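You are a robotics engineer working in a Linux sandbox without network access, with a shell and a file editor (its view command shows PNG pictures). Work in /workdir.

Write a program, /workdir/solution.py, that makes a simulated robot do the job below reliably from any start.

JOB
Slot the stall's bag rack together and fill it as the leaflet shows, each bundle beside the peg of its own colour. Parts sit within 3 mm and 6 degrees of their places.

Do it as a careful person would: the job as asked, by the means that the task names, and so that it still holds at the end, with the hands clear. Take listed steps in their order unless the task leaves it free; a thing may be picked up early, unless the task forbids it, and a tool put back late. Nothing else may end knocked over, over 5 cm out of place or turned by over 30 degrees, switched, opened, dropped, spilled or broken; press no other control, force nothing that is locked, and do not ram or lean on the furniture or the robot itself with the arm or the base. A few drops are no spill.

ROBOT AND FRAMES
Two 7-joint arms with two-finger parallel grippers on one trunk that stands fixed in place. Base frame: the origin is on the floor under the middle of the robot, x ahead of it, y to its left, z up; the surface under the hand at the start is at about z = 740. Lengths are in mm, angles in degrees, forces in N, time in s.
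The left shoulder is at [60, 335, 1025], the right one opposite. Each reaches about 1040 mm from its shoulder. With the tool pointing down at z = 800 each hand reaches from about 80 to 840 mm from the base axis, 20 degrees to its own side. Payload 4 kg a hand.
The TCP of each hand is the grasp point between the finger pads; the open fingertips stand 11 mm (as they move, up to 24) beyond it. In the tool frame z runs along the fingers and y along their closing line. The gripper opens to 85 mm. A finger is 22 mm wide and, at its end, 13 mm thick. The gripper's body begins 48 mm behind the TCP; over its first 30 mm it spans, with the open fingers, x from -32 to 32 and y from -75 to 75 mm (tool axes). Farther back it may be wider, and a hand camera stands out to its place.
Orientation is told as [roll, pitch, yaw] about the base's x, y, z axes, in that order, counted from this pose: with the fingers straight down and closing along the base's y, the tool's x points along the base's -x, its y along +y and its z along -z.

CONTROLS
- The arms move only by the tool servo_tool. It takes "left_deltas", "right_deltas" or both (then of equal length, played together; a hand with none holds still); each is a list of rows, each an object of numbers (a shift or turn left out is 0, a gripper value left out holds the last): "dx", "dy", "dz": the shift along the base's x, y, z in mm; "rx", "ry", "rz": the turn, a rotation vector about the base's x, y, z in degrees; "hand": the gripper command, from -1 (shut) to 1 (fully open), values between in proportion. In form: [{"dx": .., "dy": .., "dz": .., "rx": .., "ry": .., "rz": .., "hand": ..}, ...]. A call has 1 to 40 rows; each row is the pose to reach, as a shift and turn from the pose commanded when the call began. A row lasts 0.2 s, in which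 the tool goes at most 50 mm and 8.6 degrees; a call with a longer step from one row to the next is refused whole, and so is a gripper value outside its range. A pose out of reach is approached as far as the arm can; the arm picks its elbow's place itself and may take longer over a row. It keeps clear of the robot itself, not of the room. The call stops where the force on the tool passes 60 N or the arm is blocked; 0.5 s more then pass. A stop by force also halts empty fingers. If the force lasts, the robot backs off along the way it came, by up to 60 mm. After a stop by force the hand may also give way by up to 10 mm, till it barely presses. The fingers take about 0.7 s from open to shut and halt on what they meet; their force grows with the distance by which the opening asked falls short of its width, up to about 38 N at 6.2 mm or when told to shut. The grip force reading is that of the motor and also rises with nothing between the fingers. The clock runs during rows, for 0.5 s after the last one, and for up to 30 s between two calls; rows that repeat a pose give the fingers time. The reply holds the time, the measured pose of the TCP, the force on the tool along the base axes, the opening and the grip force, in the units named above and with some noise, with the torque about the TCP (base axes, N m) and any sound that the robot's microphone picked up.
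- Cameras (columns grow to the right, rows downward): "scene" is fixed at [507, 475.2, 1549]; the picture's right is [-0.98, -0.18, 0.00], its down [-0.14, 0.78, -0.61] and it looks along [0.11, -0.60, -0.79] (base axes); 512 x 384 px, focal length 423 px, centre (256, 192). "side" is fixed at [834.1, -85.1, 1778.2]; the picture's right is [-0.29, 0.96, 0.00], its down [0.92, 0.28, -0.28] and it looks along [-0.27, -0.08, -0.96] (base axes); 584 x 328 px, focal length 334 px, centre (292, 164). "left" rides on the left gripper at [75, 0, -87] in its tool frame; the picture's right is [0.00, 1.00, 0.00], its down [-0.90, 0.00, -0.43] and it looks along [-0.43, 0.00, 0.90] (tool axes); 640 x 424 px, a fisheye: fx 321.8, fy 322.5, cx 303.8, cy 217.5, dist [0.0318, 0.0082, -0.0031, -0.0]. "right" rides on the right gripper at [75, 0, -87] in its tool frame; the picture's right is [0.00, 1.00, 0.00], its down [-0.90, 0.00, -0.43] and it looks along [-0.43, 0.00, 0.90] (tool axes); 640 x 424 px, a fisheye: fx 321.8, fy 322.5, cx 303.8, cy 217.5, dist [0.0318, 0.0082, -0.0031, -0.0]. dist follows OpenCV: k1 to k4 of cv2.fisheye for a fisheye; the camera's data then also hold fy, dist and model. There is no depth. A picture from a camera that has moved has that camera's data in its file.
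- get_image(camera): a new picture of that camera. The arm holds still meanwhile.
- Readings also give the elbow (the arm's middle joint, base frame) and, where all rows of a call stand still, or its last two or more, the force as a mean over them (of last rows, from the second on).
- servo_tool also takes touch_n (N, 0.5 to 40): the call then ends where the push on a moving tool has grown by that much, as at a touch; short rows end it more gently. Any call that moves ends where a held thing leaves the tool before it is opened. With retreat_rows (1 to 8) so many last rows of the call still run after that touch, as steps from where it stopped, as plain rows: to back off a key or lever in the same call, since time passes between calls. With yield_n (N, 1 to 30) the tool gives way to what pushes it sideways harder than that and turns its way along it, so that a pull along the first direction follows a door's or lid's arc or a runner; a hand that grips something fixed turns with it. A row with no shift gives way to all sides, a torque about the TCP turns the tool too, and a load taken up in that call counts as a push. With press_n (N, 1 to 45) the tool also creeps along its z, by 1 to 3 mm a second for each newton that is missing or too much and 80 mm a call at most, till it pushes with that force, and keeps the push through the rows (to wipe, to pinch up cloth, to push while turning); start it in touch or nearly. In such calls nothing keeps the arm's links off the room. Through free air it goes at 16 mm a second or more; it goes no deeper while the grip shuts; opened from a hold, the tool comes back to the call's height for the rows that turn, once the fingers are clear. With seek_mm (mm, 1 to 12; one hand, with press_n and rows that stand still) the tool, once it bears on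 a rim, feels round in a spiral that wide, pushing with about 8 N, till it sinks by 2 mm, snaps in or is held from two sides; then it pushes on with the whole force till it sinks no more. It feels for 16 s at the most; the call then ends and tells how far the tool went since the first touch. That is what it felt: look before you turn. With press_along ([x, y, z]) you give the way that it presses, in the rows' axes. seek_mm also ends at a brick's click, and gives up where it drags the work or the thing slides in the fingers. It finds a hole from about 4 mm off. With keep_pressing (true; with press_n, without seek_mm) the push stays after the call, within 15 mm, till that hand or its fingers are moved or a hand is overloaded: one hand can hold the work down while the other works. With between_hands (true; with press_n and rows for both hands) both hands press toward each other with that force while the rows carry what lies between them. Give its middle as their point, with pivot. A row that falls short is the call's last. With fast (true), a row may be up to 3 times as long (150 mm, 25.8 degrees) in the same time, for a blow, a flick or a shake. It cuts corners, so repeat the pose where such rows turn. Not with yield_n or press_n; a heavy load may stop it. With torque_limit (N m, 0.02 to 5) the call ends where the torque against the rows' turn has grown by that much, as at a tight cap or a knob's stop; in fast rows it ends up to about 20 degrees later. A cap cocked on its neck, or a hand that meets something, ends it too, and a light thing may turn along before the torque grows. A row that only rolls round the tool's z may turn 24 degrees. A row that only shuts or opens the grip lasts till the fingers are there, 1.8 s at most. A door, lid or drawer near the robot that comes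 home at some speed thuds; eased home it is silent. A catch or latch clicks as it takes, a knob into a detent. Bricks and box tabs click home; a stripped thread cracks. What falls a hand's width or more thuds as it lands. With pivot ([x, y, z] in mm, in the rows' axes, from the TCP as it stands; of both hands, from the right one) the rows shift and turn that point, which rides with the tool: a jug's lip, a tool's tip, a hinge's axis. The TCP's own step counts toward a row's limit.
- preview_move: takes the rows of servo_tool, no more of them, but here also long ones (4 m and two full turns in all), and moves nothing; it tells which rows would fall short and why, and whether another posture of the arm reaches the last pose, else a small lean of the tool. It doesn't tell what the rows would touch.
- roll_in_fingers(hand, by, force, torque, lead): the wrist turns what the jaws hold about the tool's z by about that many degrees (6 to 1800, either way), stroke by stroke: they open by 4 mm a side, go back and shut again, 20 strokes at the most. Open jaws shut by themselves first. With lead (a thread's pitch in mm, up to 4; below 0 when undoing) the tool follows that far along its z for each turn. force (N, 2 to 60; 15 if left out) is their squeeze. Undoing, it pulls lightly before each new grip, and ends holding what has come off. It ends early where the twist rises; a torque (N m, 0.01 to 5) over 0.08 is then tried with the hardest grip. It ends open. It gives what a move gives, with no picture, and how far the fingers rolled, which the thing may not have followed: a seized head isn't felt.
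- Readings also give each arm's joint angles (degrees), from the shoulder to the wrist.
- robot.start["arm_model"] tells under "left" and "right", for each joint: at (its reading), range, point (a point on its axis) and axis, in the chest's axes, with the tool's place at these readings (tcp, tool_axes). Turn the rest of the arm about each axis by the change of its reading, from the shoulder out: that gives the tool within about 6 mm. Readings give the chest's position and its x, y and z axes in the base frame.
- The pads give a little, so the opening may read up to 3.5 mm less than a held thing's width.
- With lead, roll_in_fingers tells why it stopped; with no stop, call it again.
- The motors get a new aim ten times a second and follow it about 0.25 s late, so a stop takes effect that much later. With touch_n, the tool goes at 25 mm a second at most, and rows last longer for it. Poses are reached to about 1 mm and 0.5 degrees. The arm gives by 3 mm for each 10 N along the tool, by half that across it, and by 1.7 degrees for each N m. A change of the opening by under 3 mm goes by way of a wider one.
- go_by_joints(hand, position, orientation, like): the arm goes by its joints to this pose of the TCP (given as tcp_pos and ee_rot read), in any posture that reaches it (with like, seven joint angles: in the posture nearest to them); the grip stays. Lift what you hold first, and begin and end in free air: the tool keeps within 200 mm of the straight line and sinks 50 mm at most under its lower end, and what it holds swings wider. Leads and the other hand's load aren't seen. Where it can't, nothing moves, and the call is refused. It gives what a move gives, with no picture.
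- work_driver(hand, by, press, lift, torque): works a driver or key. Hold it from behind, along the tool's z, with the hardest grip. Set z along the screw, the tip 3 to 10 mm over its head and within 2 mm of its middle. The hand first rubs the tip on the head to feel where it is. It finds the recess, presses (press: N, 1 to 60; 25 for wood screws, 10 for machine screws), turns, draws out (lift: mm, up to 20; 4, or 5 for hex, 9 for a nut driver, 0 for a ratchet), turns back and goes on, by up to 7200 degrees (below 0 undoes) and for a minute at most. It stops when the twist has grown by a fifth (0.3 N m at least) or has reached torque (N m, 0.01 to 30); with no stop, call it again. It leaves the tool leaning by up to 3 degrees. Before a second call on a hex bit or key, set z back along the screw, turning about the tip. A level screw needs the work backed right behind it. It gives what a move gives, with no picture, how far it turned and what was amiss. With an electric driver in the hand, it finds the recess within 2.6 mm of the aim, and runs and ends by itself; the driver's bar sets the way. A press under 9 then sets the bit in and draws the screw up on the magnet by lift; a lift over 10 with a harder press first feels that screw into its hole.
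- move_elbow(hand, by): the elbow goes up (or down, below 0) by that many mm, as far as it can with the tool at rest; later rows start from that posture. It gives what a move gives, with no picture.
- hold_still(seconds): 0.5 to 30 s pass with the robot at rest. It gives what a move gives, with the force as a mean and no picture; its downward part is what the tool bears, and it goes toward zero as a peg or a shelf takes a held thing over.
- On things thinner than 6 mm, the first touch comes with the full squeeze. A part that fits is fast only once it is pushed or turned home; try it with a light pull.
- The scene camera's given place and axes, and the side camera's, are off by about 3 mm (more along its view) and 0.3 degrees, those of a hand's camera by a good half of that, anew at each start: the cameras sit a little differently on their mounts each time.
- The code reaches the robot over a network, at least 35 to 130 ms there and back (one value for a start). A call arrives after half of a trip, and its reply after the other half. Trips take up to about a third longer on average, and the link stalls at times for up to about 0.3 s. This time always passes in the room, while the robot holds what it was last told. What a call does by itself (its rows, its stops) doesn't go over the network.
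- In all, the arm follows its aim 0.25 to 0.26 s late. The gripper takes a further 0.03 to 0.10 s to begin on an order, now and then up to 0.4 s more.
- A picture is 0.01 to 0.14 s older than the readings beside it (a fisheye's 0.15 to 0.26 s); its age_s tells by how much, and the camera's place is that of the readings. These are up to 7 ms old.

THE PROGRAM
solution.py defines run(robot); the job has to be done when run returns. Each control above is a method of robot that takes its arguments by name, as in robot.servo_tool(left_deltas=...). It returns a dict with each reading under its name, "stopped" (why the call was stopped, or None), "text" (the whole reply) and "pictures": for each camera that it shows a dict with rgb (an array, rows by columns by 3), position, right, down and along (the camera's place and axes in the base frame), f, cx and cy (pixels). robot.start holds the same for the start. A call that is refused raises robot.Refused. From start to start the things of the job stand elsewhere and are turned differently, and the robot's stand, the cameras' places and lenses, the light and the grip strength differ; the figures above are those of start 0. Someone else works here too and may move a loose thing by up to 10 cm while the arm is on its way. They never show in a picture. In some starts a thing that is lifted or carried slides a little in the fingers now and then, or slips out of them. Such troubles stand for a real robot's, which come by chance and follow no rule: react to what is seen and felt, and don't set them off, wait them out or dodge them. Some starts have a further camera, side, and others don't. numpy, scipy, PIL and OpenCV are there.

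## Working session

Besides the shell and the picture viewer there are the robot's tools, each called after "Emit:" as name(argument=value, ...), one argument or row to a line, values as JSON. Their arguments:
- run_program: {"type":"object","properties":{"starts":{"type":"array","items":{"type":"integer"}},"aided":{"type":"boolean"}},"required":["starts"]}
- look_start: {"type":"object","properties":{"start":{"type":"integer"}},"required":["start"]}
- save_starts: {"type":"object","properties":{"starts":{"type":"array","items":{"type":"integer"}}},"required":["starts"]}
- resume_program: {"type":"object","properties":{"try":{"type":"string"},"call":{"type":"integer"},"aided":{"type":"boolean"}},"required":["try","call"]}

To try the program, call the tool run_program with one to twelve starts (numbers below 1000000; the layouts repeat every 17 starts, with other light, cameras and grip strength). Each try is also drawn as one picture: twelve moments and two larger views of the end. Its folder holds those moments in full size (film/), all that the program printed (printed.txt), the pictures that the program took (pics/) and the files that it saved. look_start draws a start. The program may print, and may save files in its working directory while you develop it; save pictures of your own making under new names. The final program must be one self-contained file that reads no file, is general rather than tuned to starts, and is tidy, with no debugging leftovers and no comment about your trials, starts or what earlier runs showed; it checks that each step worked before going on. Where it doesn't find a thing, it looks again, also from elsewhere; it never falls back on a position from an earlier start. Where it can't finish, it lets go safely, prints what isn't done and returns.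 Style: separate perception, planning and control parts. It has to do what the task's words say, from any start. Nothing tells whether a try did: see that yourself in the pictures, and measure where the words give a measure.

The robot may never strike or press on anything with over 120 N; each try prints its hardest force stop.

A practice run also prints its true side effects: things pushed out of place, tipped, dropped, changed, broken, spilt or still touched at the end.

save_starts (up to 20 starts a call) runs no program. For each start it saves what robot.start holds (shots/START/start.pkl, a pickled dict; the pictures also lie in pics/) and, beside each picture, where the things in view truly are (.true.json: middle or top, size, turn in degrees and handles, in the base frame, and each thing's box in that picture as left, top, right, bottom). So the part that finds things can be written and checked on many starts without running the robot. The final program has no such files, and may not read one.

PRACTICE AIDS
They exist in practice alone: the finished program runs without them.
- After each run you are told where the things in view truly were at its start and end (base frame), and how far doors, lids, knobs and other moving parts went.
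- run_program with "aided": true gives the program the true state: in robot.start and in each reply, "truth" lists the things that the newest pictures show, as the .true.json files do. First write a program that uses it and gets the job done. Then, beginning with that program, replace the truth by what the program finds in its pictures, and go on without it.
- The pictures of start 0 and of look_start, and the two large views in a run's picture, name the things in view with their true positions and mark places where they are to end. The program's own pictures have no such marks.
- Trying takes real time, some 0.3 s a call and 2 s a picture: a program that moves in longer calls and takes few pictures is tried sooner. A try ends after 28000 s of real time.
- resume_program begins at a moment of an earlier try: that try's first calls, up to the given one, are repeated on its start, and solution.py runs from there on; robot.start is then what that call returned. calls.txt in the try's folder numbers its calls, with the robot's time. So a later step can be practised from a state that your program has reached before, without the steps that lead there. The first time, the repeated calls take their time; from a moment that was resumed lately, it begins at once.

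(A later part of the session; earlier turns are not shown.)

```bash
cd /workdir; cat src/60_control.py src/70_job.py
```

```text
# ======================================================================================================
# Control
# ======================================================================================================

class Setback(Exception):
    """A step did not work out; the job plans anew."""


class Lost(Setback):
    """Something is not where it was thought to be; the job looks over the table before it plans anew."""


class Hand:
    """One hand: its readings, its camera, what it holds and its basic moves."""

    def __init__(self, robot, side):
        self.robot, self.side, self.readings = robot, side, robot.start
        self.arm = Arm(side, robot.start['arm_model'][side], np.array(robot.start['chest position']))
        self.mount = CAMERA_MOUNT
        self.other = None
        self.part = None
        self.grip = np.eye(4)         # the held part's pose in the tool frame
        self.span = 0.0               # the held part's width between the pads
        self.pose = self.measured()   # the tool's pose, as a blend of what was commanded and what was read
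        self.gain = 1.0               # the share of the last reading in that blend

    def reading(self, name):
        return np.array(self.readings[f'{self.side}_{name}'], float)

    def measured(self):
        roll, pitch, yaw = self.reading('ee_rot')
        return shift(*self.reading('tcp_pos')) @ turn(Z, yaw) @ turn(Y, pitch) @ turn(X, roll) @ DOWN

    @property
    def width(self):
        return float(self.reading('width'))

    @property
    def spin(self):
        return -self.arm.sign * self.reading('joint angles')[6]

    def holds(self, span, spare=np.inf):
        """Whether the opening fits something of this width between the pads."""
        return span > 0 and -min(3.5, 0.6 * span) < self.width - span < spare

    def take(self, part, grasp, span, pose):
        """Note that the pads have closed on a part, which they square up, from a pose in which it was last seen."""
        grip = inv(grasp)
        self.part, self.span = part, span
        self.grip = grip @ twist(sliding_freedoms(grip) * untwist(grasp @ inv(self.pose) @ pose))
        part.place, part.seat, part.held = None, None, True

    def load(self):
        """The held part in the tool frame."""
        return self.part.shape.boxes.at(self.grip) if self.part else Boxes()

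    def body(self, width=None):
        return gripper_boxes(width or self.width) + self.load()

    def boxes(self):
        """The room that the hand and its arm take up."""
        elbow, wrist = self.reading('elbow'), apply(self.pose, -self.arm.hand * Z)
        return (gripper_boxes(self.width).at(self.pose) + Boxes.bar(wrist, elbow, 45)
                + Boxes.bar(elbow, self.arm.shoulder, 50))

    def shot_of(self, picture):
        return Shot(picture, self.boxes().grown(1.0) + self.other.boxes(), self.pose @ self.mount)

    def look(self):
        return self.shot_of(self.robot.get_image(camera=self.side)['pictures'][self.side])

    def servo(self, poses, opening=None, **options):
        """Play poses as the rows of one call; tells whether the hand got to the last of them."""
        start, rows = self.pose, []
        for pose in poses:
            six = np.r_[place_of(pose) - place_of(start), untwist(pose @ inv(start))[3:]]
            rows.append(dict(zip(('dx', 'dy', 'dz', 'rx', 'ry', 'rz'), np.round(six, 3).tolist())))
            if opening is not None:
                rows[-1]['hand'] = float(np.clip(opening / 42.5 - 1, -1, 1))
        self.readings = self.other.readings = self.robot.servo_tool(**{f'{self.side}_deltas': rows}, **options)
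        missed = untwist(inv(poses[-1]) @ self.measured())
        if self.readings['stopped'] or length(missed[:3]) > 5: print('   servo', self.side, missed.round(1), self.reading('wrist_force'), (self.readings['stopped'] or '')[:90])  # DBG
        free = not self.readings['stopped'] and 'press_n' not in options
        arrived = free and length(missed[:3]) < 7 and length(missed[3:]) < 3
        doubt = self.gain + 0.05 + 1.7 * min(distance(start, poses[-1]) / 80, 1)
        self.gain = doubt / (doubt + 1) if arrived else 1.0
        self.pose = poses[-1] @ twist(self.gain * missed)
        return arrived

    @property
    def wound_up(self):
        """Whether the shoulder is turned the other way round, where its first joint soon runs out of range."""
        first, second = self.reading('joint angles')[:2]
        return abs(first) > 95 or second < -30

    def swing_to(self, goal):
        """Go to a pose by the joints, and take the usual posture there."""
        self.readings = self.other.readings = self.robot.go_by_joints(
            hand=self.side, position=place_of(goal).tolist(), like=[-15, 15, 0, 95, 0, 70, 0],
            orientation=Rotation.from_matrix((goal @ DOWN)[:3, :3]).as_euler('xyz', degrees=True).tolist())
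        self.pose, self.gain = self.measured(), 1.0
        print('   unwound', self.side, self.reading('joint angles'), self.readings['stopped'])  # DBG

    def follow(self, legs, opening=None, mm=40.0, degrees=7.0, **options):
        """Follow finely sampled paths one after the other, coming to rest between them."""
        rows, last = [], self.pose
        for leg in legs:
            if distance(last, leg[-1]) > 0.05 or turned_between(np.array([last, *leg])).sum() > 0.05:
                rows += [*resample(np.array([last, *leg]), mm, degrees), leg[-1]]
                last = leg[-1]
        rows = np.array([*rows, last])
        turned = turned_between(np.array([self.pose, *rows])).cumsum()
        calls = np.maximum(np.arange(len(rows)) // 40, 0) if turned[-1] < 150 else (turned // 140).astype(int)
        parts = [piece for call in np.unique(calls)
                 for piece in np.array_split(rows[calls == call], (np.sum(calls == call) + 39) // 40)]
        return all(self.servo(piece, opening, **options) for piece in parts)

    def glide(self, goal, **options):
        """Go straight to a pose nearby."""
        return self.follow([self.arm.pulled_in(line(self.pose, goal))], **options)

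    def feel(self, goal, force, mm=5.0):
        """Go straight to a pose, gently, unless something pushes back with this force."""
        return self.glide(goal, mm=mm, degrees=2.0, touch_n=force)

    def rise(self, by, force=15.0):
        return self.feel(shift(z=by) @ self.pose, force)

    def advance(self, by, force=15.0, mm=5.0):
        """Go along the fingers, or back if by is negative."""
        return self.feel(self.pose @ shift(z=by), force, mm)

    def seek(self, radius):
        """Feel round on a rim for the way in, and push down."""
        self.servo([self.pose] * 3, press_n=11.0, press_along=[0, 0, -1], seek_mm=radius)

    def open(self, width):
        self.servo([self.pose] * 2, width)

    def shut(self):
        self.open(0.0)


# ======================================================================================================
# The job
# ======================================================================================================

class Job:
    HOVERS = (50.0, 16.0)             # how far above its first possible contact a held part is looked at
    LEFT_STOPS = ((-80, 250, 90), (100, 250, 90), (60, 230, 180), (0, 300, 270))
    RIGHT_STOPS = ((0, -60, 90), (-130, -350, 90), (0, -350, 90), (130, -350, 90), (120, -300, 180), (100, -230, 270),
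                   (-80, -230, 270))
    LAST_STOPS = ((-30, -130, 270), (30, -60, 180), (-30, 40, 90))
    MOST_STEPS, MOST_TROUBLES = 80, 7

    def __init__(self, robot):
        self.robot = robot
        self.hands = self.left, self.right = Hand(robot, 'left'), Hand(robot, 'right')
        self.left.other, self.right.other = self.right, self.left
        self.scene = Scene()
        self.observer = Observer(self.scene)
        self.planner = Planner(self.scene, [self.left.arm, self.right.arm])
        self.surveys = 0
        self.stale = False            # whether the table is to be looked over as soon as the hands are empty

    def hand_of(self, arm):
        return self.left if arm is self.left.arm else self.right

    # ---- getting about

    def way(self, hand, goal, opening=None):
        """The legs of a clear way to a pose, direct or round by the hand's own side; None if there is none."""
        arm, other = hand.arm, hand.other
        room = hand.body(opening), self.scene.obstacles(), other.boxes() + other.load().at(other.pose)
        goal = arm.pulled_in(goal)
        if legs := route(arm, hand.pose, goal, *room, hand.spin):
            return legs
        back = route(arm, arm.parked(), goal, *room, None)
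        out = back and route(arm, hand.pose, arm.parked(), *room, hand.spin)
        return out and out + back

    def park(self, hand):
        """Send a hand aside; it goes by its joints if it finds no plain way, or if it is empty and its shoulder wound up."""
        legs = self.way(hand, hand.arm.parked())
        if not (legs and hand.follow(legs)) or (hand.wound_up and not hand.part):
            hand.rise(max(TABLE + 290 - hand.pose[2, 3], 0))
            hand.swing_to(hand.arm.parked())

    def travel(self, hand, goal, opening=None):
        """Take a hand to a pose by a clear way, sending the other hand aside if need be."""
        if hand.wound_up and not hand.part:
            self.park(hand)
        other, legs = hand.other, self.way(hand, goal, opening)
        crossing = hand.arm.sign * (goal[1, 3] - other.pose[1, 3]) < 0
        if legs is None or crossing and not other.part:
            self.park(other)
            legs = self.way(hand, goal, opening)
        if legs is None and not self.way(hand, hand.arm.parked()):
            self.park(hand)
            legs = self.way(hand, goal, opening)
        if legs is None:
            raise Setback(f'no clear way for the {hand.side} hand')
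        arrived = hand.follow(legs, opening)
        self.check_grip(hand)
        if not arrived:
            raise Setback(f'the {hand.side} hand fell short')

    def check_grip(self, hand):
        if hand.part and not hand.holds(hand.span):
            part, hand.part = hand.part, None
            self.scene.lose(part, hand.pose @ hand.grip)
            print('LOST', part, 'width', hand.width, 'at', place_of(hand.pose).round())  # DBG
            raise Lost(f'the {part} slipped out')

    # ---- looking

    def fixed_shots(self, pictures):
        arms = self.left.boxes() + self.right.boxes()
        return [Shot(picture, arms) for name, picture in pictures.items() if name not in ('left', 'right')]

    def tour(self, hand, centre, stops):
        """Pictures from above, at stops given as x and y from a centre, and yaw; a blocked stop is left out."""
        shots = []
        for x, y, yaw in stops:
            goal = level(centre[0] + x, centre[1] + y, TABLE + 250 + 130 * bool(hand.part), yaw) @ DOWN
            while hand.arm.margin(goal) < 10 and goal[0, 3] > 400:
                goal = shift(-10) @ goal
            with contextlib.suppress(Setback):
                self.travel(hand, goal, None if hand.part else 85.0)
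                shots.append(hand.look())
        return shots

    def first_look(self):
        """Locate the hands' cameras on their mounts; returns the pictures of the start."""
        pictures = self.robot.start['pictures']
        for hand in self.hands:
            mount = camera_mount(pictures[hand.side], hand.pose)
            hand.mount = hand.mount if mount is None else mount
        shots = [hand.shot_of(pictures[hand.side]) for hand in self.hands] + self.fixed_shots(pictures)
        self.observer.find_rack(shots)
        return shots

    def survey(self, others):
        """Look over the whole table, each time from slightly other places, and find anew all that is not seated."""
        scene, observer = self.scene, self.observer
        for hand in self.hands:
            if hand.pose[2, 3] < TABLE + 220:
                hand.rise(TABLE + 240 - hand.pose[2, 3])
        centre = place_of(scene.middle()) + apply(turn(Z, 137 * self.surveys), 30 * X) * bool(self.surveys)
        shots = self.tour(self.left, centre, self.LEFT_STOPS) + self.tour(self.right, centre, self.RIGHT_STOPS)
        self.surveys, self.stale = self.surveys + 1, False
        if not observer.find_rack(shots):
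            raise Lost('the base is not to be seen')
        observer.recheck(shots)
        observer.find_missing(shots)
        print('missing', [str(part) for part in scene.parts if not part.place], list(scene.frames))  # DBG
        for part in scene.parts:
            if not part.place and not part.held:
                self.search(part, shots)
        scene.table = table_map([*shots, *others], scene.boxes())

    def inspect(self):
        """Look over the finished rack; tells whether all that can work loose still sits as it should."""
        hand = self.left if self.scene.frames['rack'][1, 0] > 0 else self.right          # the one on the pegs' side
        stops = np.multiply(self.LAST_STOPS, (1, -hand.arm.sign, -hand.arm.sign))
        shots = self.observer.tie(self.tour(hand, place_of(self.scene.middle()), stops))
        for part in self.scene.parts:
            if part.shape in (SIDE, WALL) or self.observer.check_place(part, part.seat, shots, 0.6):
                continue
            if not self.observer.confirm(part, shots):
                self.scene.lose(part)
                raise Lost(f'the {part} is no longer in its place')
        return not self.scene.due()

    def search(self, part, shots):
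        """Look from all round for a part that the survey has not found standing."""
        observer = self.observer
        shots = observer.tie(shots)
        guess = observer.locate_fallen(part, shots)
        for pose in (guess and guess.pose, part.last):
            if pose is not None and not part.place:
                closer = observer.tie(self.circle(place_of(pose)))
                observer.find_fallen(part, shots, closer)
        print('FOUND', part, part.place and (place_of(self.scene.pose(part.place)).round(), self.scene.pose(part.place)[2, :3].round(2), part.place.frame, part.place.awry, round(part.place.depth)))  # DBG

    def circle(self, spot):
        """Pictures of a place on the table from all round."""
        shots = []
        hands = [hand for hand in self.hands if not hand.part]
        for eyes in np.split(eyes_round(np.r_[spot[:2], TABLE + 50], 330, (30,)), 6):
            for hand, pose in self.planner.lookouts([(hand, hand.arm, hand.pose) for hand in hands], eyes, spot)[:4]:
                try:
                    self.travel(hand, pose, 85.0)
                except Setback:
                    continue
                shots.append(hand.look())
                break
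        return shots

    def watch(self, hand):
        """Bring the other hand to where it sees the part that this one holds; tells whether there is such a place."""
        watcher = hand.other
        if watcher.wound_up:
< truncated lines 306-328 >
...  """Bring the open fingers round a part, looking at it on the way; returns the part's pose as gripped."""
        scene, part = self.scene, move.part
        planned = scene.pose(part.place)
        tool = scene.frames[part.place.frame] @ move.pick.local @ move.grasp
        height = max(45.0, TABLE + BUNDLE.size[2] + 40 - tool[2, 3]) if move.target else APPROACH
        self.travel(hand, shift(*height * way_out) @ tool, move.pick.opening)
        for above in (35.0, 0.0) if height > 75 else (0.0,):
            if not self.observer.confirm(part, [hand.look()]):
                scene.lose(part)
                raise Lost(f'the {part} is not where it was')
            goal = scene.pose(part.place) @ inv(planned) @ tool
            if distance(goal, tool) > 6 or length(untwist(inv(tool) @ goal)[3:]) > 12:
                raise Setback(f'the {part} has moved')
            hand.glide(shift(*(place_of(hand.pose - goal) @ way_out - 3) * way_out) @ goal)
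            stop = shift(*above * way_out) @ goal
            if move.target:
                clear = hand.feel(stop, 5.0) or distance(hand.pose, stop) < 4.5
            else:
                clear = self.sound(hand, stop, finger_reach(move.width) - finger_reach(move.pick.opening))
            if not clear:
                self.planner.blocked.append(goal)
                hand.feel(shift(*40 * way_out) @ hand.pose, 15.0)
                raise Lost(f'the fingers met something on their way to the {part}')
        return goal @ inv(move.grasp)

    def sound(self, hand, goal, growth):
        """Go to a pose where the fingertips, which grow longer as they shut, will just clear what the part lies on."""
        if hand.feel(goal @ shift(z=-6), 4.0):
            hand.advance(growth + 9, 3.0, 2.0)
        print('   sounded', untwist(inv(goal) @ hand.pose).round(1), round(growth, 1))  # DBG
        hand.advance(-growth - 0.5)
        return distance(hand.pose, goal) < 4

    def pick(self, hand, move):
        """Grip a part and lift it clear."""
        part = move.part
        way_out = Z if move.target else -(self.scene.frames[part.place.frame] @ move.pick.local @ move.grasp)[:3, 2]
        gripped, depth = self.reach_for(hand, move, way_out), part.place.depth
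        hand.shut()
        print('   width', hand.width)  # DBG
        fits = hand.holds(move.width, 3.0 if move.target or part.shape is PEG else 10.0)
        if fits or part.shape is PEG and hand.width > 5:
            hand.take(part, move.grasp, move.width if fits else 2 * PEG.STEM_RADIUS, gripped)
            free = hand.rise(depth + 10, 20.0) or (not move.target and hand.advance(-30.0, 20.0))
            if free and not move.target:
                hand.rise(90.0)
            self.check_grip(hand)
            if free:
                return None if fits else self.lay_down(hand)
            hand.part = None
            self.scene.lose(part, gripped)
        hand.open(move.pick.opening)
        hand.feel(shift(*50 * way_out) @ hand.pose, 15.0)
        raise Lost(f'the {part} could not be lifted')

    def examine(self, hand):
        """See how a part is held that was not gripped in the usual way, or that may have shifted since."""
        watched = self.watch(hand)
        if not watched:
            x, y, z = place_of(self.scene.middle()) + 330 * Z - place_of(hand.pose)
            self.travel(hand, shift(min(x, 0), y + 60 * hand.arm.sign, z) @ hand.pose)
            watched = self.watch(hand)
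        shots = [hand.look()] + ([hand.other.look()] if watched else [])
        hand.grip = self.observer.examine(hand.part, hand.pose, hand.grip, shots)

    def take_over(self, hand, move):
        """Take a part from the other hand in mid-air."""
        giver, part = hand.other, move.part
        turned = inv(giver.grip) @ inv(move.offer) @ move.pick.local
        ready = move.pick.local @ move.grasp @ shift(z=-MEETING_APPROACH)
        self.travel(giver, move.offer)
        self.travel(hand, ready, move.pick.opening)
        self.travel(giver, move.offer)
        if distance(hand.pose, ready) > 15:
            raise Setback('the hands found no way to meet')
        grip = self.observer.in_hand(part, giver.pose, giver.grip, [giver.look(), hand.look()])
        giver.grip = giver.grip if grip is None else grip
        gripped = giver.pose @ giver.grip @ turned
        goal = gripped @ move.grasp
        if hand.glide(goal @ shift(z=-50)) and hand.feel(goal, 4.0):
            hand.shut()
        print('   taken', hand.width, untwist(inv(goal) @ hand.pose).round(1), hand.reading('wrist_force'))  # DBG
        if not hand.holds(move.width, 3.0):
            hand.open(move.pick.opening)
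            hand.glide(goal @ shift(z=-MEETING_APPROACH))
            self.check_grip(giver)
            raise Setback(f'the {part} could not be handed over')
        giver.open(giver.width + 14)
        giver.part = None
        hand.take(part, move.grasp, move.width, gripped)
        giver.advance(-APPROACH)
        giver.glide(giver.pose @ shift(z=APPROACH - MEETING_APPROACH))
        self.check_grip(hand)

    def sight(self, hand, target, option, watched):
        """Measure the held part and its place; returns the tool's pose with the part in it, and whether it was seen."""
        shots = self.look_at(hand, target, watched)
        grip = self.observer.in_hand(hand.part, hand.pose, hand.grip, shots)
        hand.grip = hand.grip if grip is None else grip
        return self.scene.frames[target.frame] @ option.local @ inv(hand.grip), grip is not None

    def align(self, hand, target, option, height, watched, within=4.0):
        """Bring the held part to a height over its place, by sight; returns the tool's pose with the part in it."""
        goal = self.scene.frames[target.frame] @ option.local @ inv(hand.grip)
        for _ in range(3):
            hand.feel(shift(z=height) @ goal, 8.0)
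            self.check_grip(hand)
            before, (goal, _) = goal, self.sight(hand, target, option, watched)
            change = untwist(inv(before) @ goal)
            print('   change', change.round(1))  # DBG
            if length(change[:3]) < within and length(change[3:]) < 1.5:
                break
        return goal

    def lower(self, hand, goal, target, option):
        """Lower the held part to a tool pose, feeling for the way in where it bears early; tells whether it got there."""
        def short():
            return hand.pose[2, 3] - goal[2, 3]

        hand.feel(shift(z=min(max(target.depth, option.drop) + 6, short())) @ goal, 6.0)
        if option.drop:
            return hand.feel(shift(z=option.drop) @ goal, 5.0, 3.0)
        hand.feel(shift(z=-12) @ goal, *(3.0, 1.5) if hand.part.shape is BUNDLE else (5.0, 3.0))
        for _ in range(2):
            self.check_grip(hand)
            before = short()
            print('   short', round(short(), 1), (place_of(hand.pose) - place_of(goal)).round(1))  # DBG
            if before < 2.5 or not target.depth:
                break
            hand.seek(3.0)
            print('   sought', round(short(), 1), (place_of(hand.pose) - place_of(goal)).round(1))  # DBG
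            if short() > before - 2:
                break
        return short() < 6.5

    def put(self, hand, target, option):
        """Set the held part into a place, let go of it and check where it rests."""
        scene, part = self.scene, hand.part
        high, low = max(target.depth, option.drop) + np.array(self.HOVERS)
        self.travel(hand, shift(z=high) @ scene.frames[target.frame] @ option.local @ inv(hand.grip))
        watched = self.watch(hand)
        for attempt in range(4):
            if attempt != 1:
                self.align(hand, target, option, high, watched)
            goal = self.align(hand, target, option, low, watched)
            if part.shape is BUNDLE and target.depth:                  # its bay is too roomy to guide it
                goal = self.align(hand, target, option, option.drop or 5.0, watched, 1.0)
            if self.lower(hand, goal, target, option):
                goal, seen = self.sight(hand, target, option, watched)
                error = untwist(inv(shift(z=option.drop) @ goal @ hand.grip) @ hand.pose @ hand.grip)
                print('   home', seen, error.round(1))  # DBG
                if not target.depth or (length(error[:2]) < 5 and abs(error[2]) < 6.5 and length(error[3:]) < 5):
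                    break
            hand.rise(low - (hand.pose[2, 3] - goal[2, 3]), 25.0)
            self.check_grip(hand)
        else:
            self.stale = True
            raise Setback(f'the {part} does not go in')
        if part.shape is not BUNDLE:
            hand.feel(shift(z=-15) @ hand.pose, 9.0, 2.5)
        hand.open(option.opening)
        place = Place(target.frame, target.local if part.shape is BUNDLE else option.local, target.depth)
        hand.part, part.held, part.place = None, False, place
        hand.rise(45.0)
        if not self.observer.check_place(part, place, self.look_at(hand, target, watched)):
            scene.lose(part)
            raise Lost(f'the {part} is not where it was put')
        if part.place is not place and target.frame != 'table':
            raise Setback(f'the {part} does not sit right')

    def lay_down(self, hand):
        """Lay a held part that can go nowhere else on the bare table, however it hangs."""
        part, goal = hand.part, self.planner.last_resort(hand.arm, hand.part, hand.grip, hand.width)
        self.travel(hand, shift(z=25) @ goal)
        hand.feel(shift(z=-15) @ goal, 4.0)
        hand.open(min(hand.width + 20, 85))
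        hand.part = None
        self.scene.lose(part, hand.pose @ hand.grip)
        hand.rise(80.0)
        raise Lost(f'the {part} had to be laid down')

    def shove(self, hand, move):
        """Slide a fallen part along with the shut fingers."""
        scene, part = self.scene, move.part
        planned = scene.pose(part.place)
        self.travel(hand, planned @ move.grasp @ shift(z=-APPROACH), 0.0)
        self.observer.confirm(part, [hand.look()])
        start = shift(*place_of(scene.pose(part.place) - planned)) @ planned @ move.grasp
        hand.glide(start @ shift(z=3 - APPROACH))
        scene.lose(part)
        if self.sound(hand, start, 1.0) or move.drag:
            if move.drag:
                hand.glide(shift(z=-6) @ hand.pose)
                print('   pressing', hand.reading('wrist_force'))  # DBG
            hand.feel(shift(*move.slide) @ hand.pose, 8.0)
            part.last = shift(*place_of(hand.pose - start)[:2]) @ part.last
            print('   shoved', place_of(hand.pose - start).round(), move.slide.round(), move.drag, hand.reading('wrist_force'))  # DBG
            hand.feel(shift(*-8 * unit(move.slide) * (not move.drag) + 8 * Z * move.drag) @ hand.pose, 8.0)
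        hand.advance(-APPROACH)
        raise Lost(f'the {part} had to be slid along')

    def nudge(self, hand, move):
        """Push a bundle by its end to the middle of its bay."""
        part, seat, back = move.part, move.target, shift(*-move.slide)
        part.nudges += 1
        self.travel(hand, shift(z=45) @ back @ self.scene.pose(seat) @ move.grasp, 0.0)
        self.look_at(hand, seat, False)
        goal = self.scene.pose(seat) @ move.grasp
        if hand.feel(back @ goal, 4.0):
            hand.feel(goal, 6.0, 2.0)
            hand.feel(back @ goal, 6.0)
        hand.rise(70.0)
        hand.open(85.0)
        if not self.observer.check_place(part, seat, self.look_at(hand, seat, False)):
            self.scene.lose(part)
            raise Lost(f'the {part} is not where it was pushed')

    def make(self, move):
        hand = self.hand_of(move.arm)
        print('MOVE', move.part, hand.side, 'pick' * bool(move.pick), 'offer' * (move.offer is not None), move.target and (move.target.frame, place_of(move.target.local).round().tolist(), move.put and (float(move.put.drop), round(move.put.local[2, 1], 2))), 'pad', apply(move.grasp, 14 * Z).round(), move.grasp[:3, 2].round(1), round(move.cost), 't', self.left.readings['t'])  # DBG
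        try:
            if move.slide is not None:
                return self.nudge(hand, move) if move.target else self.shove(hand, move)
            if move.offer is not None:
                self.take_over(hand, move)
            elif move.pick:
                self.pick(hand, move)
            if move.target:
                self.put(hand, move.target, move.put)
        except Setback:
            self.planner.failed(move)
            raise

    # ---- the steps

    def step(self, troubles):
        """Make one move: on with a part that is held, or else the next that the leaflet asks for."""
        for hand in self.hands:
            if hand.part:
                move = None
                if len(troubles) < 4:
                    self.examine(hand)
                    self.check_grip(hand)
                    regrip = bool(troubles) and not isinstance(troubles[-1], Lost)
                    move = self.planner.onward(hand.part, hand.arm, inv(hand.grip), max(hand.span, hand.width), regrip)
                return self.make(move) if move else self.lay_down(hand)
        move = self.planner.next_move()
        if move is None:
            raise Lost(f'no way was found to bring the {self.scene.due()[0]} into the rack')
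        return self.make(move)

    def debug_hook(self):  # DBG
        pass  # DBG

    def work(self):
        """Go through the leaflet's steps, one move at a time; troubles are the setbacks since the last good move."""
        troubles = []
        for _ in range(self.MOST_STEPS):
            try:
                lost = bool(troubles) and isinstance(troubles[-1], Lost)
                if lost or not self.surveys or self.stale and not any(hand.part for hand in self.hands):
                    self.survey([] if self.surveys else self.first_look())
                    self.debug_hook()  # DBG
                if not self.scene.due() and self.inspect():
                    return
                self.step(troubles)
                troubles = []
            except (Setback, self.robot.Refused) as setback:
                troubles.append(setback)
                print('Setback:', setback)
                if len(troubles) > self.MOST_TROUBLES:
                    return

    def finish(self):
        """Let go of anything still held, take the hands clear, and tell how the job stands."""
        for hand in self.hands:
            with contextlib.suppress(Setback, self.robot.Refused):
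                if hand.part:
                    self.lay_down(hand)
            with contextlib.suppress(Setback, self.robot.Refused):
                self.park(hand)
        left = [str(part) for part in self.scene.parts if not part.seat]
        print(f'Not done; not in the rack: {", ".join(left)}.' if left else 'Done: the rack is built and filled.')


def run(robot):
    job = Job(robot)
    try:
        job.work()
    finally:
        job.finish()
```

Emit:
run_program(
  starts=[127,128,130,134,149,123,131],
  aided=true,
)

```text
start 127: the program ran to its end; ended at 1108 s after 571 calls; force stops 0; side effects: none; picture: runs/023_start127/film.png
truly, at the start (base frame, mm): rack base middle [481.0, -88.0, 751.0], turned -90.0 degrees; cross wall middle [360.0, 175.0, 778.0], turned -90.0 degrees; cross wall middle [400.0, 175.0, 778.0], turned -90.0 degrees; cross wall middle [440.0, 175.0, 778.0], turned -90.0 degrees; cross wall middle [480.0, 175.0, 778.0], turned -90.0 degrees; cross wall middle [520.0, 175.0, 778.0], turned -90.0 degrees; slotted side middle [560.0, 175.0, 780.0], turned -90.0 degrees; slotted side middle [600.0, 175.0, 780.0], turned -90.0 degrees; stall sign middle [642.0, 175.0, 781.0], turned -90.0 degrees; sign post middle [571.0, -270.0, 816.0], turned -90.0 degrees; sign post middle [623.0, -270.0, 816.0], turned -90.0 degrees; orange bag bundle middle [532.0, -402.0, 791.0], turned -90.0 degrees; orange marker peg middle [409.0, -238.0, 757.0], turned -102.0 degrees; purple bag bundle middle [360.0, -452.0, 791.0], turned 92.0 degrees; purple marker peg middle [519.0, -270.0, 763.0], turned -90.0 degrees; green bag bundle middle [615.0, -403.0, 791.0], turned -64.0 degrees
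truly, at the end (base frame, mm): rack base middle [480.0, -89.0, 751.0], turned -90.0 degrees; cross wall middle [516.0, -74.0, 794.0], turned 90.0 degrees; cross wall middle [563.0, -75.0, 794.0], turned 90.0 degrees; cross wall middle [468.0, -74.0, 794.0], turned -90.0 degrees; cross wall middle [372.0, -73.0, 794.0], turned -90.0 degrees; cross wall middle [420.0, -73.0, 794.0], turned -90.0 degrees; slotted side middle [467.0, -162.0, 782.0], turned -1.0 degrees; slotted side middle [468.0, 15.0, 782.0], turned 0.0 degrees; stall sign middle [599.0, -75.0, 885.0], turned -90.0 degrees; sign post middle [600.0, -15.0, 818.0], turned -90.0 degrees; sign post middle [599.0, -135.0, 818.0], turned -91.0 degrees; orange bag bundle middle [395.0, -73.0, 813.0], turned 89.0 degrees; orange marker peg middle [395.0, -195.0, 765.0], turned 78.0 degrees; purple bag bundle middle [443.0, -72.0, 813.0], turned -91.0 degrees; purple marker peg middle [443.0, -196.0, 765.0], turned 45.0 degrees; green bag bundle middle [492.0, -74.0, 813.0], turned 89.0 degrees
LOST green peg width 0.2 at [ 423. -303.  882.]
Setback: the green peg slipped out
OFF red bundle [-3.  -0.4  0.   0.  -0.  -0.3]
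Setback: the red bundle does not sit right
OFF purple bundle [-3.7  0.2  0.3 -0.   0.   0. ]
Setback: the purple bundle does not sit right
Done: the rack is built and filled.
real 1281 cpu 200 calls 572

start 128: the program ran to its end; ended at 1449 s after 670 calls; force stops 0; side effects: none; picture: runs/023_start128/film.png
truly, at the start (base frame, mm): rack base middle [559.0, -36.0, 751.0], turned -93.0 degrees; cross wall middle [460.0, 225.0, 778.0], turned -90.0 degrees; cross wall middle [500.0, 225.0, 778.0], turned -90.0 degrees; cross wall middle [540.0, 225.0, 778.0], turned -90.0 degrees; cross wall middle [580.0, 225.0, 778.0], turned -90.0 degrees; cross wall middle [620.0, 225.0, 778.0], turned -90.0 degrees; slotted side middle [660.0, 225.0, 780.0], turned -90.0 degrees; slotted side middle [700.0, 225.0, 780.0], turned -90.0 degrees; stall sign middle [742.0, 225.0, 781.0], turned -90.0 degrees; sign post middle [671.0, -220.0, 816.0], turned -90.0 degrees; sign post middle [723.0, -220.0, 816.0], turned -90.0 degrees; orange bag bundle middle [643.0, -368.0, 791.0], turned -58.0 degrees; orange marker peg middle [515.0, -220.0, 763.0], turned -90.0 degrees; purple bag bundle middle [478.0, -372.0, 791.0], turned 93.0 degrees; purple marker peg middle [619.0, -220.0, 763.0], turned -90.0 degrees; green bag bundle middle [840.0, -336.0, 791.0], turned 84.0 degrees
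truly, at the end (base frame, mm): rack base middle [557.0, -37.0, 751.0], turned -93.0 degrees; cross wall middle [593.0, -23.0, 794.0], turned 87.0 degrees; cross wall middle [641.0, -25.0, 794.0], turned 87.0 degrees; cross wall middle [546.0, -20.0, 794.0], turned 87.0 degrees; cross wall middle [497.0, -18.0, 794.0], turned 87.0 degrees; cross wall middle [449.0, -15.0, 794.0], turned -93.0 degrees; slotted side middle [541.0, -109.0, 782.0], turned -3.0 degrees; slotted side middle [550.0, 68.0, 782.0], turned -3.0 degrees; stall sign middle [677.0, -28.0, 885.0], turned -93.0 degrees; sign post middle [680.0, 32.0, 818.0], turned -93.0 degrees; sign post middle [674.0, -88.0, 818.0], turned 87.0 degrees; orange bag bundle middle [473.0, -15.0, 813.0], turned 87.0 degrees; orange marker peg middle [466.0, -139.0, 765.0], turned 42.0 degrees; purple bag bundle middle [521.0, -18.0, 813.0], turned -93.0 degrees; purple marker peg middle [515.0, -141.0, 765.0], turned -48.0 degrees; green bag bundle middle [569.0, -20.0, 813.0], turned -93.0 degrees
Setback: the red bundle does not go in
Setback: it found no way there; nothing moved
FOUND red bundle (array([ 750., -288.,  804.]), array([-0.16, -0.01,  0.99]), 'table', True, 17)
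Done: the rack is built and filled.
real 1648 cpu 341 calls 670

start 130: the program ran to its end; ended at 1271 s after 620 calls; force stops 0; side effects: none; picture: runs/023_start130/film.png
truly, at the start (base frame, mm): rack base middle [481.0, -88.0, 751.0], turned -90.0 degrees; cross wall middle [360.0, 175.0, 778.0], turned -90.0 degrees; cross wall middle [400.0, 175.0, 778.0], turned -90.0 degrees; cross wall middle [440.0, 175.0, 778.0], turned -90.0 degrees; cross wall middle [480.0, 175.0, 778.0], turned -90.0 degrees; cross wall middle [520.0, 175.0, 778.0], turned -90.0 degrees; slotted side middle [560.0, 175.0, 780.0], turned -90.0 degrees; slotted side middle [600.0, 175.0, 780.0], turned -90.0 degrees; stall sign middle [642.0, 175.0, 781.0], turned -90.0 degrees; sign post middle [571.0, -270.0, 816.0], turned -90.0 degrees; sign post middle [623.0, -270.0, 816.0], turned -90.0 degrees; orange bag bundle middle [585.0, -411.0, 791.0], turned -92.0 degrees; orange marker peg middle [415.0, -270.0, 763.0], turned -90.0 degrees; purple bag bundle middle [345.0, -422.0, 791.0], turned -86.0 degrees; purple marker peg middle [519.0, -270.0, 763.0], turned -90.0 degrees; green bag bundle middle [665.0, -432.0, 791.0], turned -80.0 degrees
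truly, at the end (base frame, mm): rack base middle [480.0, -87.0, 751.0], turned -90.0 degrees; cross wall middle [516.0, -72.0, 794.0], turned 90.0 degrees; cross wall middle [468.0, -72.0, 794.0], turned -90.0 degrees; cross wall middle [419.0, -72.0, 794.0], turned -90.0 degrees; cross wall middle [372.0, -72.0, 794.0], turned -90.0 degrees; cross wall middle [564.0, -72.0, 794.0], turned 90.0 degrees; slotted side middle [467.0, -160.0, 782.0], turned 0.0 degrees; slotted side middle [468.0, 17.0, 782.0], turned 180.0 degrees; stall sign middle [599.0, -73.0, 885.0], turned -90.0 degrees; sign post middle [599.0, -133.0, 818.0], turned -90.0 degrees; sign post middle [600.0, -13.0, 818.0], turned -90.0 degrees; orange bag bundle middle [395.0, -72.0, 813.0], turned 90.0 degrees; orange marker peg middle [395.0, -194.0, 765.0], turned 135.0 degrees; purple bag bundle middle [443.0, -71.0, 813.0], turned 90.0 degrees; purple marker peg middle [443.0, -194.0, 765.0], turned 45.0 degrees; green bag bundle middle [492.0, -71.0, 813.0], turned 90.0 degrees
Setback: the red peg had to be laid down
OFF red bundle [-3.   1.2 -0.1 -0.  -0.   0.3]
Setback: the red bundle does not sit right
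OFF orange bundle [-2.3  0.1 -0.4  0.  -0.  -0.1]
Setback: the orange bundle does not sit right
Done: the rack is built and filled.
real 1389 cpu 242 calls 621

start 134: the program ran to its end; ended at 3536 s after 1402 calls; force stops 0; side effects: none; picture: runs/023_start134/film.png
truly, at the start (base frame, mm): rack base middle [638.0, 8.0, 751.0], turned -90.0 degrees; cross wall middle [510.0, 275.0, 778.0], turned -90.0 degrees; cross wall middle [550.0, 275.0, 778.0], turned -90.0 degrees; cross wall middle [588.0, 270.0, 778.0], turned -90.0 degrees; cross wall middle [630.0, 275.0, 778.0], turned -90.0 degrees; cross wall middle [670.0, 275.0, 778.0], turned -90.0 degrees; slotted side middle [710.0, 275.0, 780.0], turned -90.0 degrees; slotted side middle [750.0, 275.0, 780.0], turned -90.0 degrees; stall sign middle [792.0, 275.0, 781.0], turned -90.0 degrees; sign post middle [721.0, -170.0, 816.0], turned -90.0 degrees; sign post middle [773.0, -170.0, 816.0], turned -90.0 degrees; orange bag bundle middle [686.0, -316.0, 791.0], turned -107.0 degrees; orange marker peg middle [565.0, -170.0, 763.0], turned -90.0 degrees; purple bag bundle middle [508.0, -322.0, 791.0], turned 77.0 degrees; purple marker peg middle [669.0, -170.0, 763.0], turned -90.0 degrees; green bag bundle middle [829.0, -316.0, 791.0], turned 76.0 degrees
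truly, at the end (base frame, mm): rack base middle [637.0, 6.0, 751.0], turned -91.0 degrees; cross wall middle [623.0, 23.0, 797.0], turned 89.0 degrees; cross wall middle [528.0, 23.0, 794.0], turned -91.0 degrees; cross wall middle [575.0, 23.0, 795.0], turned -91.0 degrees; cross wall middle [671.0, 22.0, 798.0], turned 89.0 degrees; cross wall middle [719.0, 22.0, 800.0], turned 89.0 degrees; slotted side middle [623.0, -66.0, 789.0], turned -1.0 degrees; slotted side middle [624.0, 111.0, 782.0], turned 179.0 degrees; stall sign middle [707.0, 274.0, 781.0], turned 90.0 degrees; sign post middle [760.0, 27.0, 797.0], turned -98.0 degrees; sign post middle [759.0, -45.0, 819.0], turned -91.0 degrees; orange bag bundle middle [686.0, -316.0, 791.0], turned -107.0 degrees; orange marker peg middle [550.0, -100.0, 765.0], turned 12.0 degrees; purple bag bundle middle [508.0, -322.0, 791.0], turned 77.0 degrees; purple marker peg middle [598.0, -100.0, 765.0], turned 44.0 degrees; green bag bundle middle [829.0, -316.0, 791.0], turned 76.0 degrees
Setback: the rack is not where it was
Setback: the rack is not where it was
Setback: the rack is not where it was
Setback: the rack is not where it was
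Setback: the rack is not where it was
Setback: the rack is not where it was
Setback: the rack is not where it was
OFF sign [ 4.2  0.7  0.9  0.3  2.2 -0. ]
Setback: the sign does not sit right
Setback: the sign does not go in
Setback: the sign does not go in
Setback: the sign is not where it was put
FOUND post (array([756., 148., 768.]), array([ 0.06,  0.98, -0.17]), 'table', True, 16)
FOUND post None
FOUND sign (array([705., 273., 781.]), array([-0.  , -0.25,  0.97]), 'table', True, 15)
OFF sign [  -0.7    1.7    0.1 -179.3    0.2   -0.5]
Setback: the sign does not sit right
Setback: the rack is not where it was
FOUND post (array([752., -59., 834.]), array([0., 0., 1.]), 'table', True, 0)
FOUND sign None
Setback: the post had to be laid down
FOUND post (array([715., 453., 748.]), array([-0.01,  1.  , -0.  ]), 'table', True, 0)
FOUND sign (array([593., 274., 781.]), array([-0.  ,  0.01, -1.  ]), 'table', True, 16)
Setback: the sign does not go in
Not done; not in the rack: sign, red bundle, green bundle, purple bundle, orange bundle.
CRASH   return self.follow([self.arm.pulled_in(line(self.pose, goal))], **options)
           ~~~~~~~~~~~^^^^^^^^^^^^^^^^^^^^^^^^^^^^^^^^^^^^^^^^^^^^^^^^^^^^^^^^
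  File "solution.py", line 2373, in follow
    return all(self.servo(piece, opening, **options) for piece in parts)
  File "solution.py", line 2373, in <genexpr>
    return all(self.servo(piece, opening, **options) for piece in parts)
               ~~~~~~~~~~^^^^^^^^^^^^^^^^^^^^^^^^^^^
  File "solution.py", line 2337, in servo
    self.readings = self.other.readings = self.robot.servo_tool(**{f'{self.side}_deltas': rows}, **options)
                                          ~~~~~~~~~~~~~~~~~~~~~^^^^^^^^^^^^^^^^^^^^^^^^^^^^^^^^^^^^^^^^^^^^
  File "solution.py", line 2924, in call
    if len(s.log) > CAP[0]: CAP[0] += 40; raise RuntimeError('STOP')
                                          ^^^^^^^^^^^^^^^^^^^^^^^^^^
RuntimeError: STOP

real 3772 cpu 956 calls 1403

start 149: the program ran to its end; ended at 1271 s after 597 calls; force stops 0; side effects: none; picture: runs/023_start149/film.png
truly, at the start (base frame, mm): rack base middle [543.0, -54.0, 751.0], turned 90.0 degrees; cross wall middle [360.0, 225.0, 778.0], turned -90.0 degrees; cross wall middle [400.0, 225.0, 778.0], turned -90.0 degrees; cross wall middle [440.0, 225.0, 778.0], turned -90.0 degrees; cross wall middle [480.0, 222.0, 778.0], turned -89.0 degrees; cross wall middle [520.0, 225.0, 778.0], turned -90.0 degrees; slotted side middle [560.0, 225.0, 780.0], turned -90.0 degrees; slotted side middle [600.0, 225.0, 780.0], turned -90.0 degrees; stall sign middle [642.0, 225.0, 781.0], turned -90.0 degrees; sign post middle [571.0, -220.0, 816.0], turned -90.0 degrees; sign post middle [623.0, -220.0, 816.0], turned -90.0 degrees; orange bag bundle middle [513.0, -357.0, 791.0], turned -91.0 degrees; orange marker peg middle [415.0, -220.0, 763.0], turned -90.0 degrees; purple bag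 bundle middle [388.0, -381.0, 791.0], turned -94.0 degrees; purple marker peg middle [519.0, -220.0, 763.0], turned -90.0 degrees; green bag bundle middle [750.0, -295.0, 791.0], turned 174.0 degrees
truly, at the end (base frame, mm): rack base middle [543.0, -55.0, 751.0], turned 90.0 degrees; cross wall middle [508.0, -71.0, 794.0], turned -90.0 degrees; cross wall middle [460.0, -71.0, 794.0], turned 90.0 degrees; cross wall middle [556.0, -70.0, 794.0], turned -90.0 degrees; cross wall middle [604.0, -70.0, 794.0], turned 90.0 degrees; cross wall middle [652.0, -69.0, 794.0], turned -90.0 degrees; slotted side middle [556.0, 18.0, 782.0], turned -180.0 degrees; slotted side middle [557.0, -159.0, 782.0], turned -180.0 degrees; stall sign middle [424.0, -71.0, 885.0], turned -90.0 degrees; sign post middle [423.0, -11.0, 818.0], turned -89.0 degrees; sign post middle [424.0, -131.0, 818.0], turned -90.0 degrees; orange bag bundle middle [627.0, -70.0, 813.0], turned -89.0 degrees; orange marker peg middle [627.0, 53.0, 765.0], turned -75.0 degrees; purple bag bundle middle [580.0, -70.0, 813.0], turned -89.0 degrees; purple marker peg middle [579.0, 52.0, 765.0], turned -95.0 degrees; green bag bundle middle [533.0, -69.0, 813.0], turned 91.0 degrees
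LOST wall width 0.0 at [400. 203. 842.]
Setback: the wall slipped out
FOUND wall (array([403., 224., 778.]), array([ 0.  , -0.09,  1.  ]), 'stand', False, 16)
LOST purple bundle width 0.0 at [ 389. -382. 1044.]
Setback: the purple bundle slipped out
Done: the rack is built and filled.
real 1415 cpu 284 calls 598

start 123: the program ran to its end; ended at 1614 s after 763 calls; force stops 0; side effects: none; picture: runs/023_start123/film.png
truly, at the start (base frame, mm): rack base middle [589.0, 13.0, 751.0], turned -90.0 degrees; cross wall middle [460.0, 275.0, 778.0], turned -90.0 degrees; cross wall middle [500.0, 275.0, 778.0], turned -90.0 degrees; cross wall middle [540.0, 275.0, 778.0], turned -90.0 degrees; cross wall middle [580.0, 275.0, 778.0], turned -90.0 degrees; cross wall middle [620.0, 275.0, 778.0], turned -90.0 degrees; slotted side middle [660.0, 275.0, 780.0], turned -90.0 degrees; slotted side middle [700.0, 275.0, 780.0], turned -90.0 degrees; stall sign middle [742.0, 275.0, 781.0], turned -90.0 degrees; sign post middle [671.0, -170.0, 816.0], turned -90.0 degrees; sign post middle [723.0, -170.0, 816.0], turned -90.0 degrees; orange bag bundle middle [641.0, -307.0, 791.0], turned -119.0 degrees; orange marker peg middle [515.0, -170.0, 763.0], turned -90.0 degrees; purple bag bundle middle [445.0, -311.0, 791.0], turned -92.0 degrees; purple marker peg middle [623.0, -269.0, 749.0], turned -5.0 degrees; green bag bundle middle [871.0, -288.0, 791.0], turned -96.0 degrees
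truly, at the end (base frame, mm): rack base middle [589.0, 13.0, 751.0], turned -90.0 degrees; cross wall middle [624.0, 28.0, 794.0], turned -90.0 degrees; cross wall middle [672.0, 28.0, 794.0], turned 90.0 degrees; cross wall middle [480.0, 29.0, 794.0], turned -90.0 degrees; cross wall middle [528.0, 29.0, 794.0], turned 90.0 degrees; cross wall middle [576.0, 29.0, 794.0], turned 90.0 degrees; slotted side middle [575.0, -60.0, 782.0], turned 180.0 degrees; slotted side middle [576.0, 117.0, 782.0], turned 180.0 degrees; stall sign middle [708.0, 27.0, 885.0], turned -90.0 degrees; sign post middle [708.0, -32.0, 818.0], turned -90.0 degrees; sign post middle [709.0, 88.0, 818.0], turned -90.0 degrees; orange bag bundle middle [504.0, 30.0, 813.0], turned -90.0 degrees; orange marker peg middle [504.0, -93.0, 765.0], turned 164.0 degrees; purple bag bundle middle [553.0, 29.0, 813.0], turned 90.0 degrees; purple marker peg middle [552.0, -93.0, 765.0], turned -53.0 degrees; green bag bundle middle [600.0, 29.0, 813.0], turned 90.0 degrees
Setback: the green peg had to be laid down
Setback: the green bundle is not where it was put
OFF orange bundle [-4.2  0.2  0.  -0.1  0.1  0.4]
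Setback: the orange bundle does not sit right
Done: the rack is built and filled.
real 1766 cpu 348 calls 764

start 131: the program ran to its end; ended at 1212 s after 610 calls; force stops 0; side effects: none; picture: runs/023_start131/film.png
truly, at the start (base frame, mm): rack base middle [427.0, -83.0, 751.0], turned -88.0 degrees; cross wall middle [310.0, 175.0, 778.0], turned -90.0 degrees; cross wall middle [350.0, 175.0, 778.0], turned -90.0 degrees; cross wall middle [390.0, 175.0, 778.0], turned -90.0 degrees; cross wall middle [430.0, 175.0, 778.0], turned -90.0 degrees; cross wall middle [470.0, 175.0, 778.0], turned -90.0 degrees; slotted side middle [510.0, 175.0, 780.0], turned -90.0 degrees; slotted side middle [550.0, 175.0, 780.0], turned -90.0 degrees; stall sign middle [592.0, 175.0, 781.0], turned -90.0 degrees; sign post middle [521.0, -270.0, 816.0], turned -90.0 degrees; sign post middle [573.0, -270.0, 816.0], turned -90.0 degrees; orange bag bundle middle [481.0, -439.0, 791.0], turned -73.0 degrees; orange marker peg middle [365.0, -270.0, 763.0], turned -90.0 degrees; purple bag bundle middle [333.0, -451.0, 791.0], turned 83.0 degrees; purple marker peg middle [459.0, -232.0, 749.0], turned 4.0 degrees; green bag bundle middle [665.0, -367.0, 791.0], turned 13.0 degrees
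truly, at the end (base frame, mm): rack base middle [425.0, -83.0, 751.0], turned -88.0 degrees; cross wall middle [315.0, -70.0, 794.0], turned -88.0 degrees; cross wall middle [364.0, -69.0, 794.0], turned -88.0 degrees; cross wall middle [459.0, -67.0, 794.0], turned -88.0 degrees; cross wall middle [412.0, -68.0, 794.0], turned -88.0 degrees; cross wall middle [508.0, -65.0, 794.0], turned 92.0 degrees; slotted side middle [414.0, -157.0, 782.0], turned 2.0 degrees; slotted side middle [409.0, 20.0, 782.0], turned 2.0 degrees; stall sign middle [543.0, -65.0, 885.0], turned -88.0 degrees; sign post middle [542.0, -4.0, 818.0], turned -88.0 degrees; sign post middle [545.0, -125.0, 818.0], turned 92.0 degrees; orange bag bundle middle [341.0, -69.0, 813.0], turned 92.0 degrees; orange marker peg middle [344.0, -192.0, 765.0], turned -148.0 degrees; purple bag bundle middle [387.0, -70.0, 813.0], turned -88.0 degrees; purple marker peg middle [391.0, -191.0, 765.0], turned 30.0 degrees; green bag bundle middle [436.0, -66.0, 813.0], turned 92.0 degrees
Done: the rack is built and filled.
real 1441 cpu 308 calls 611
```

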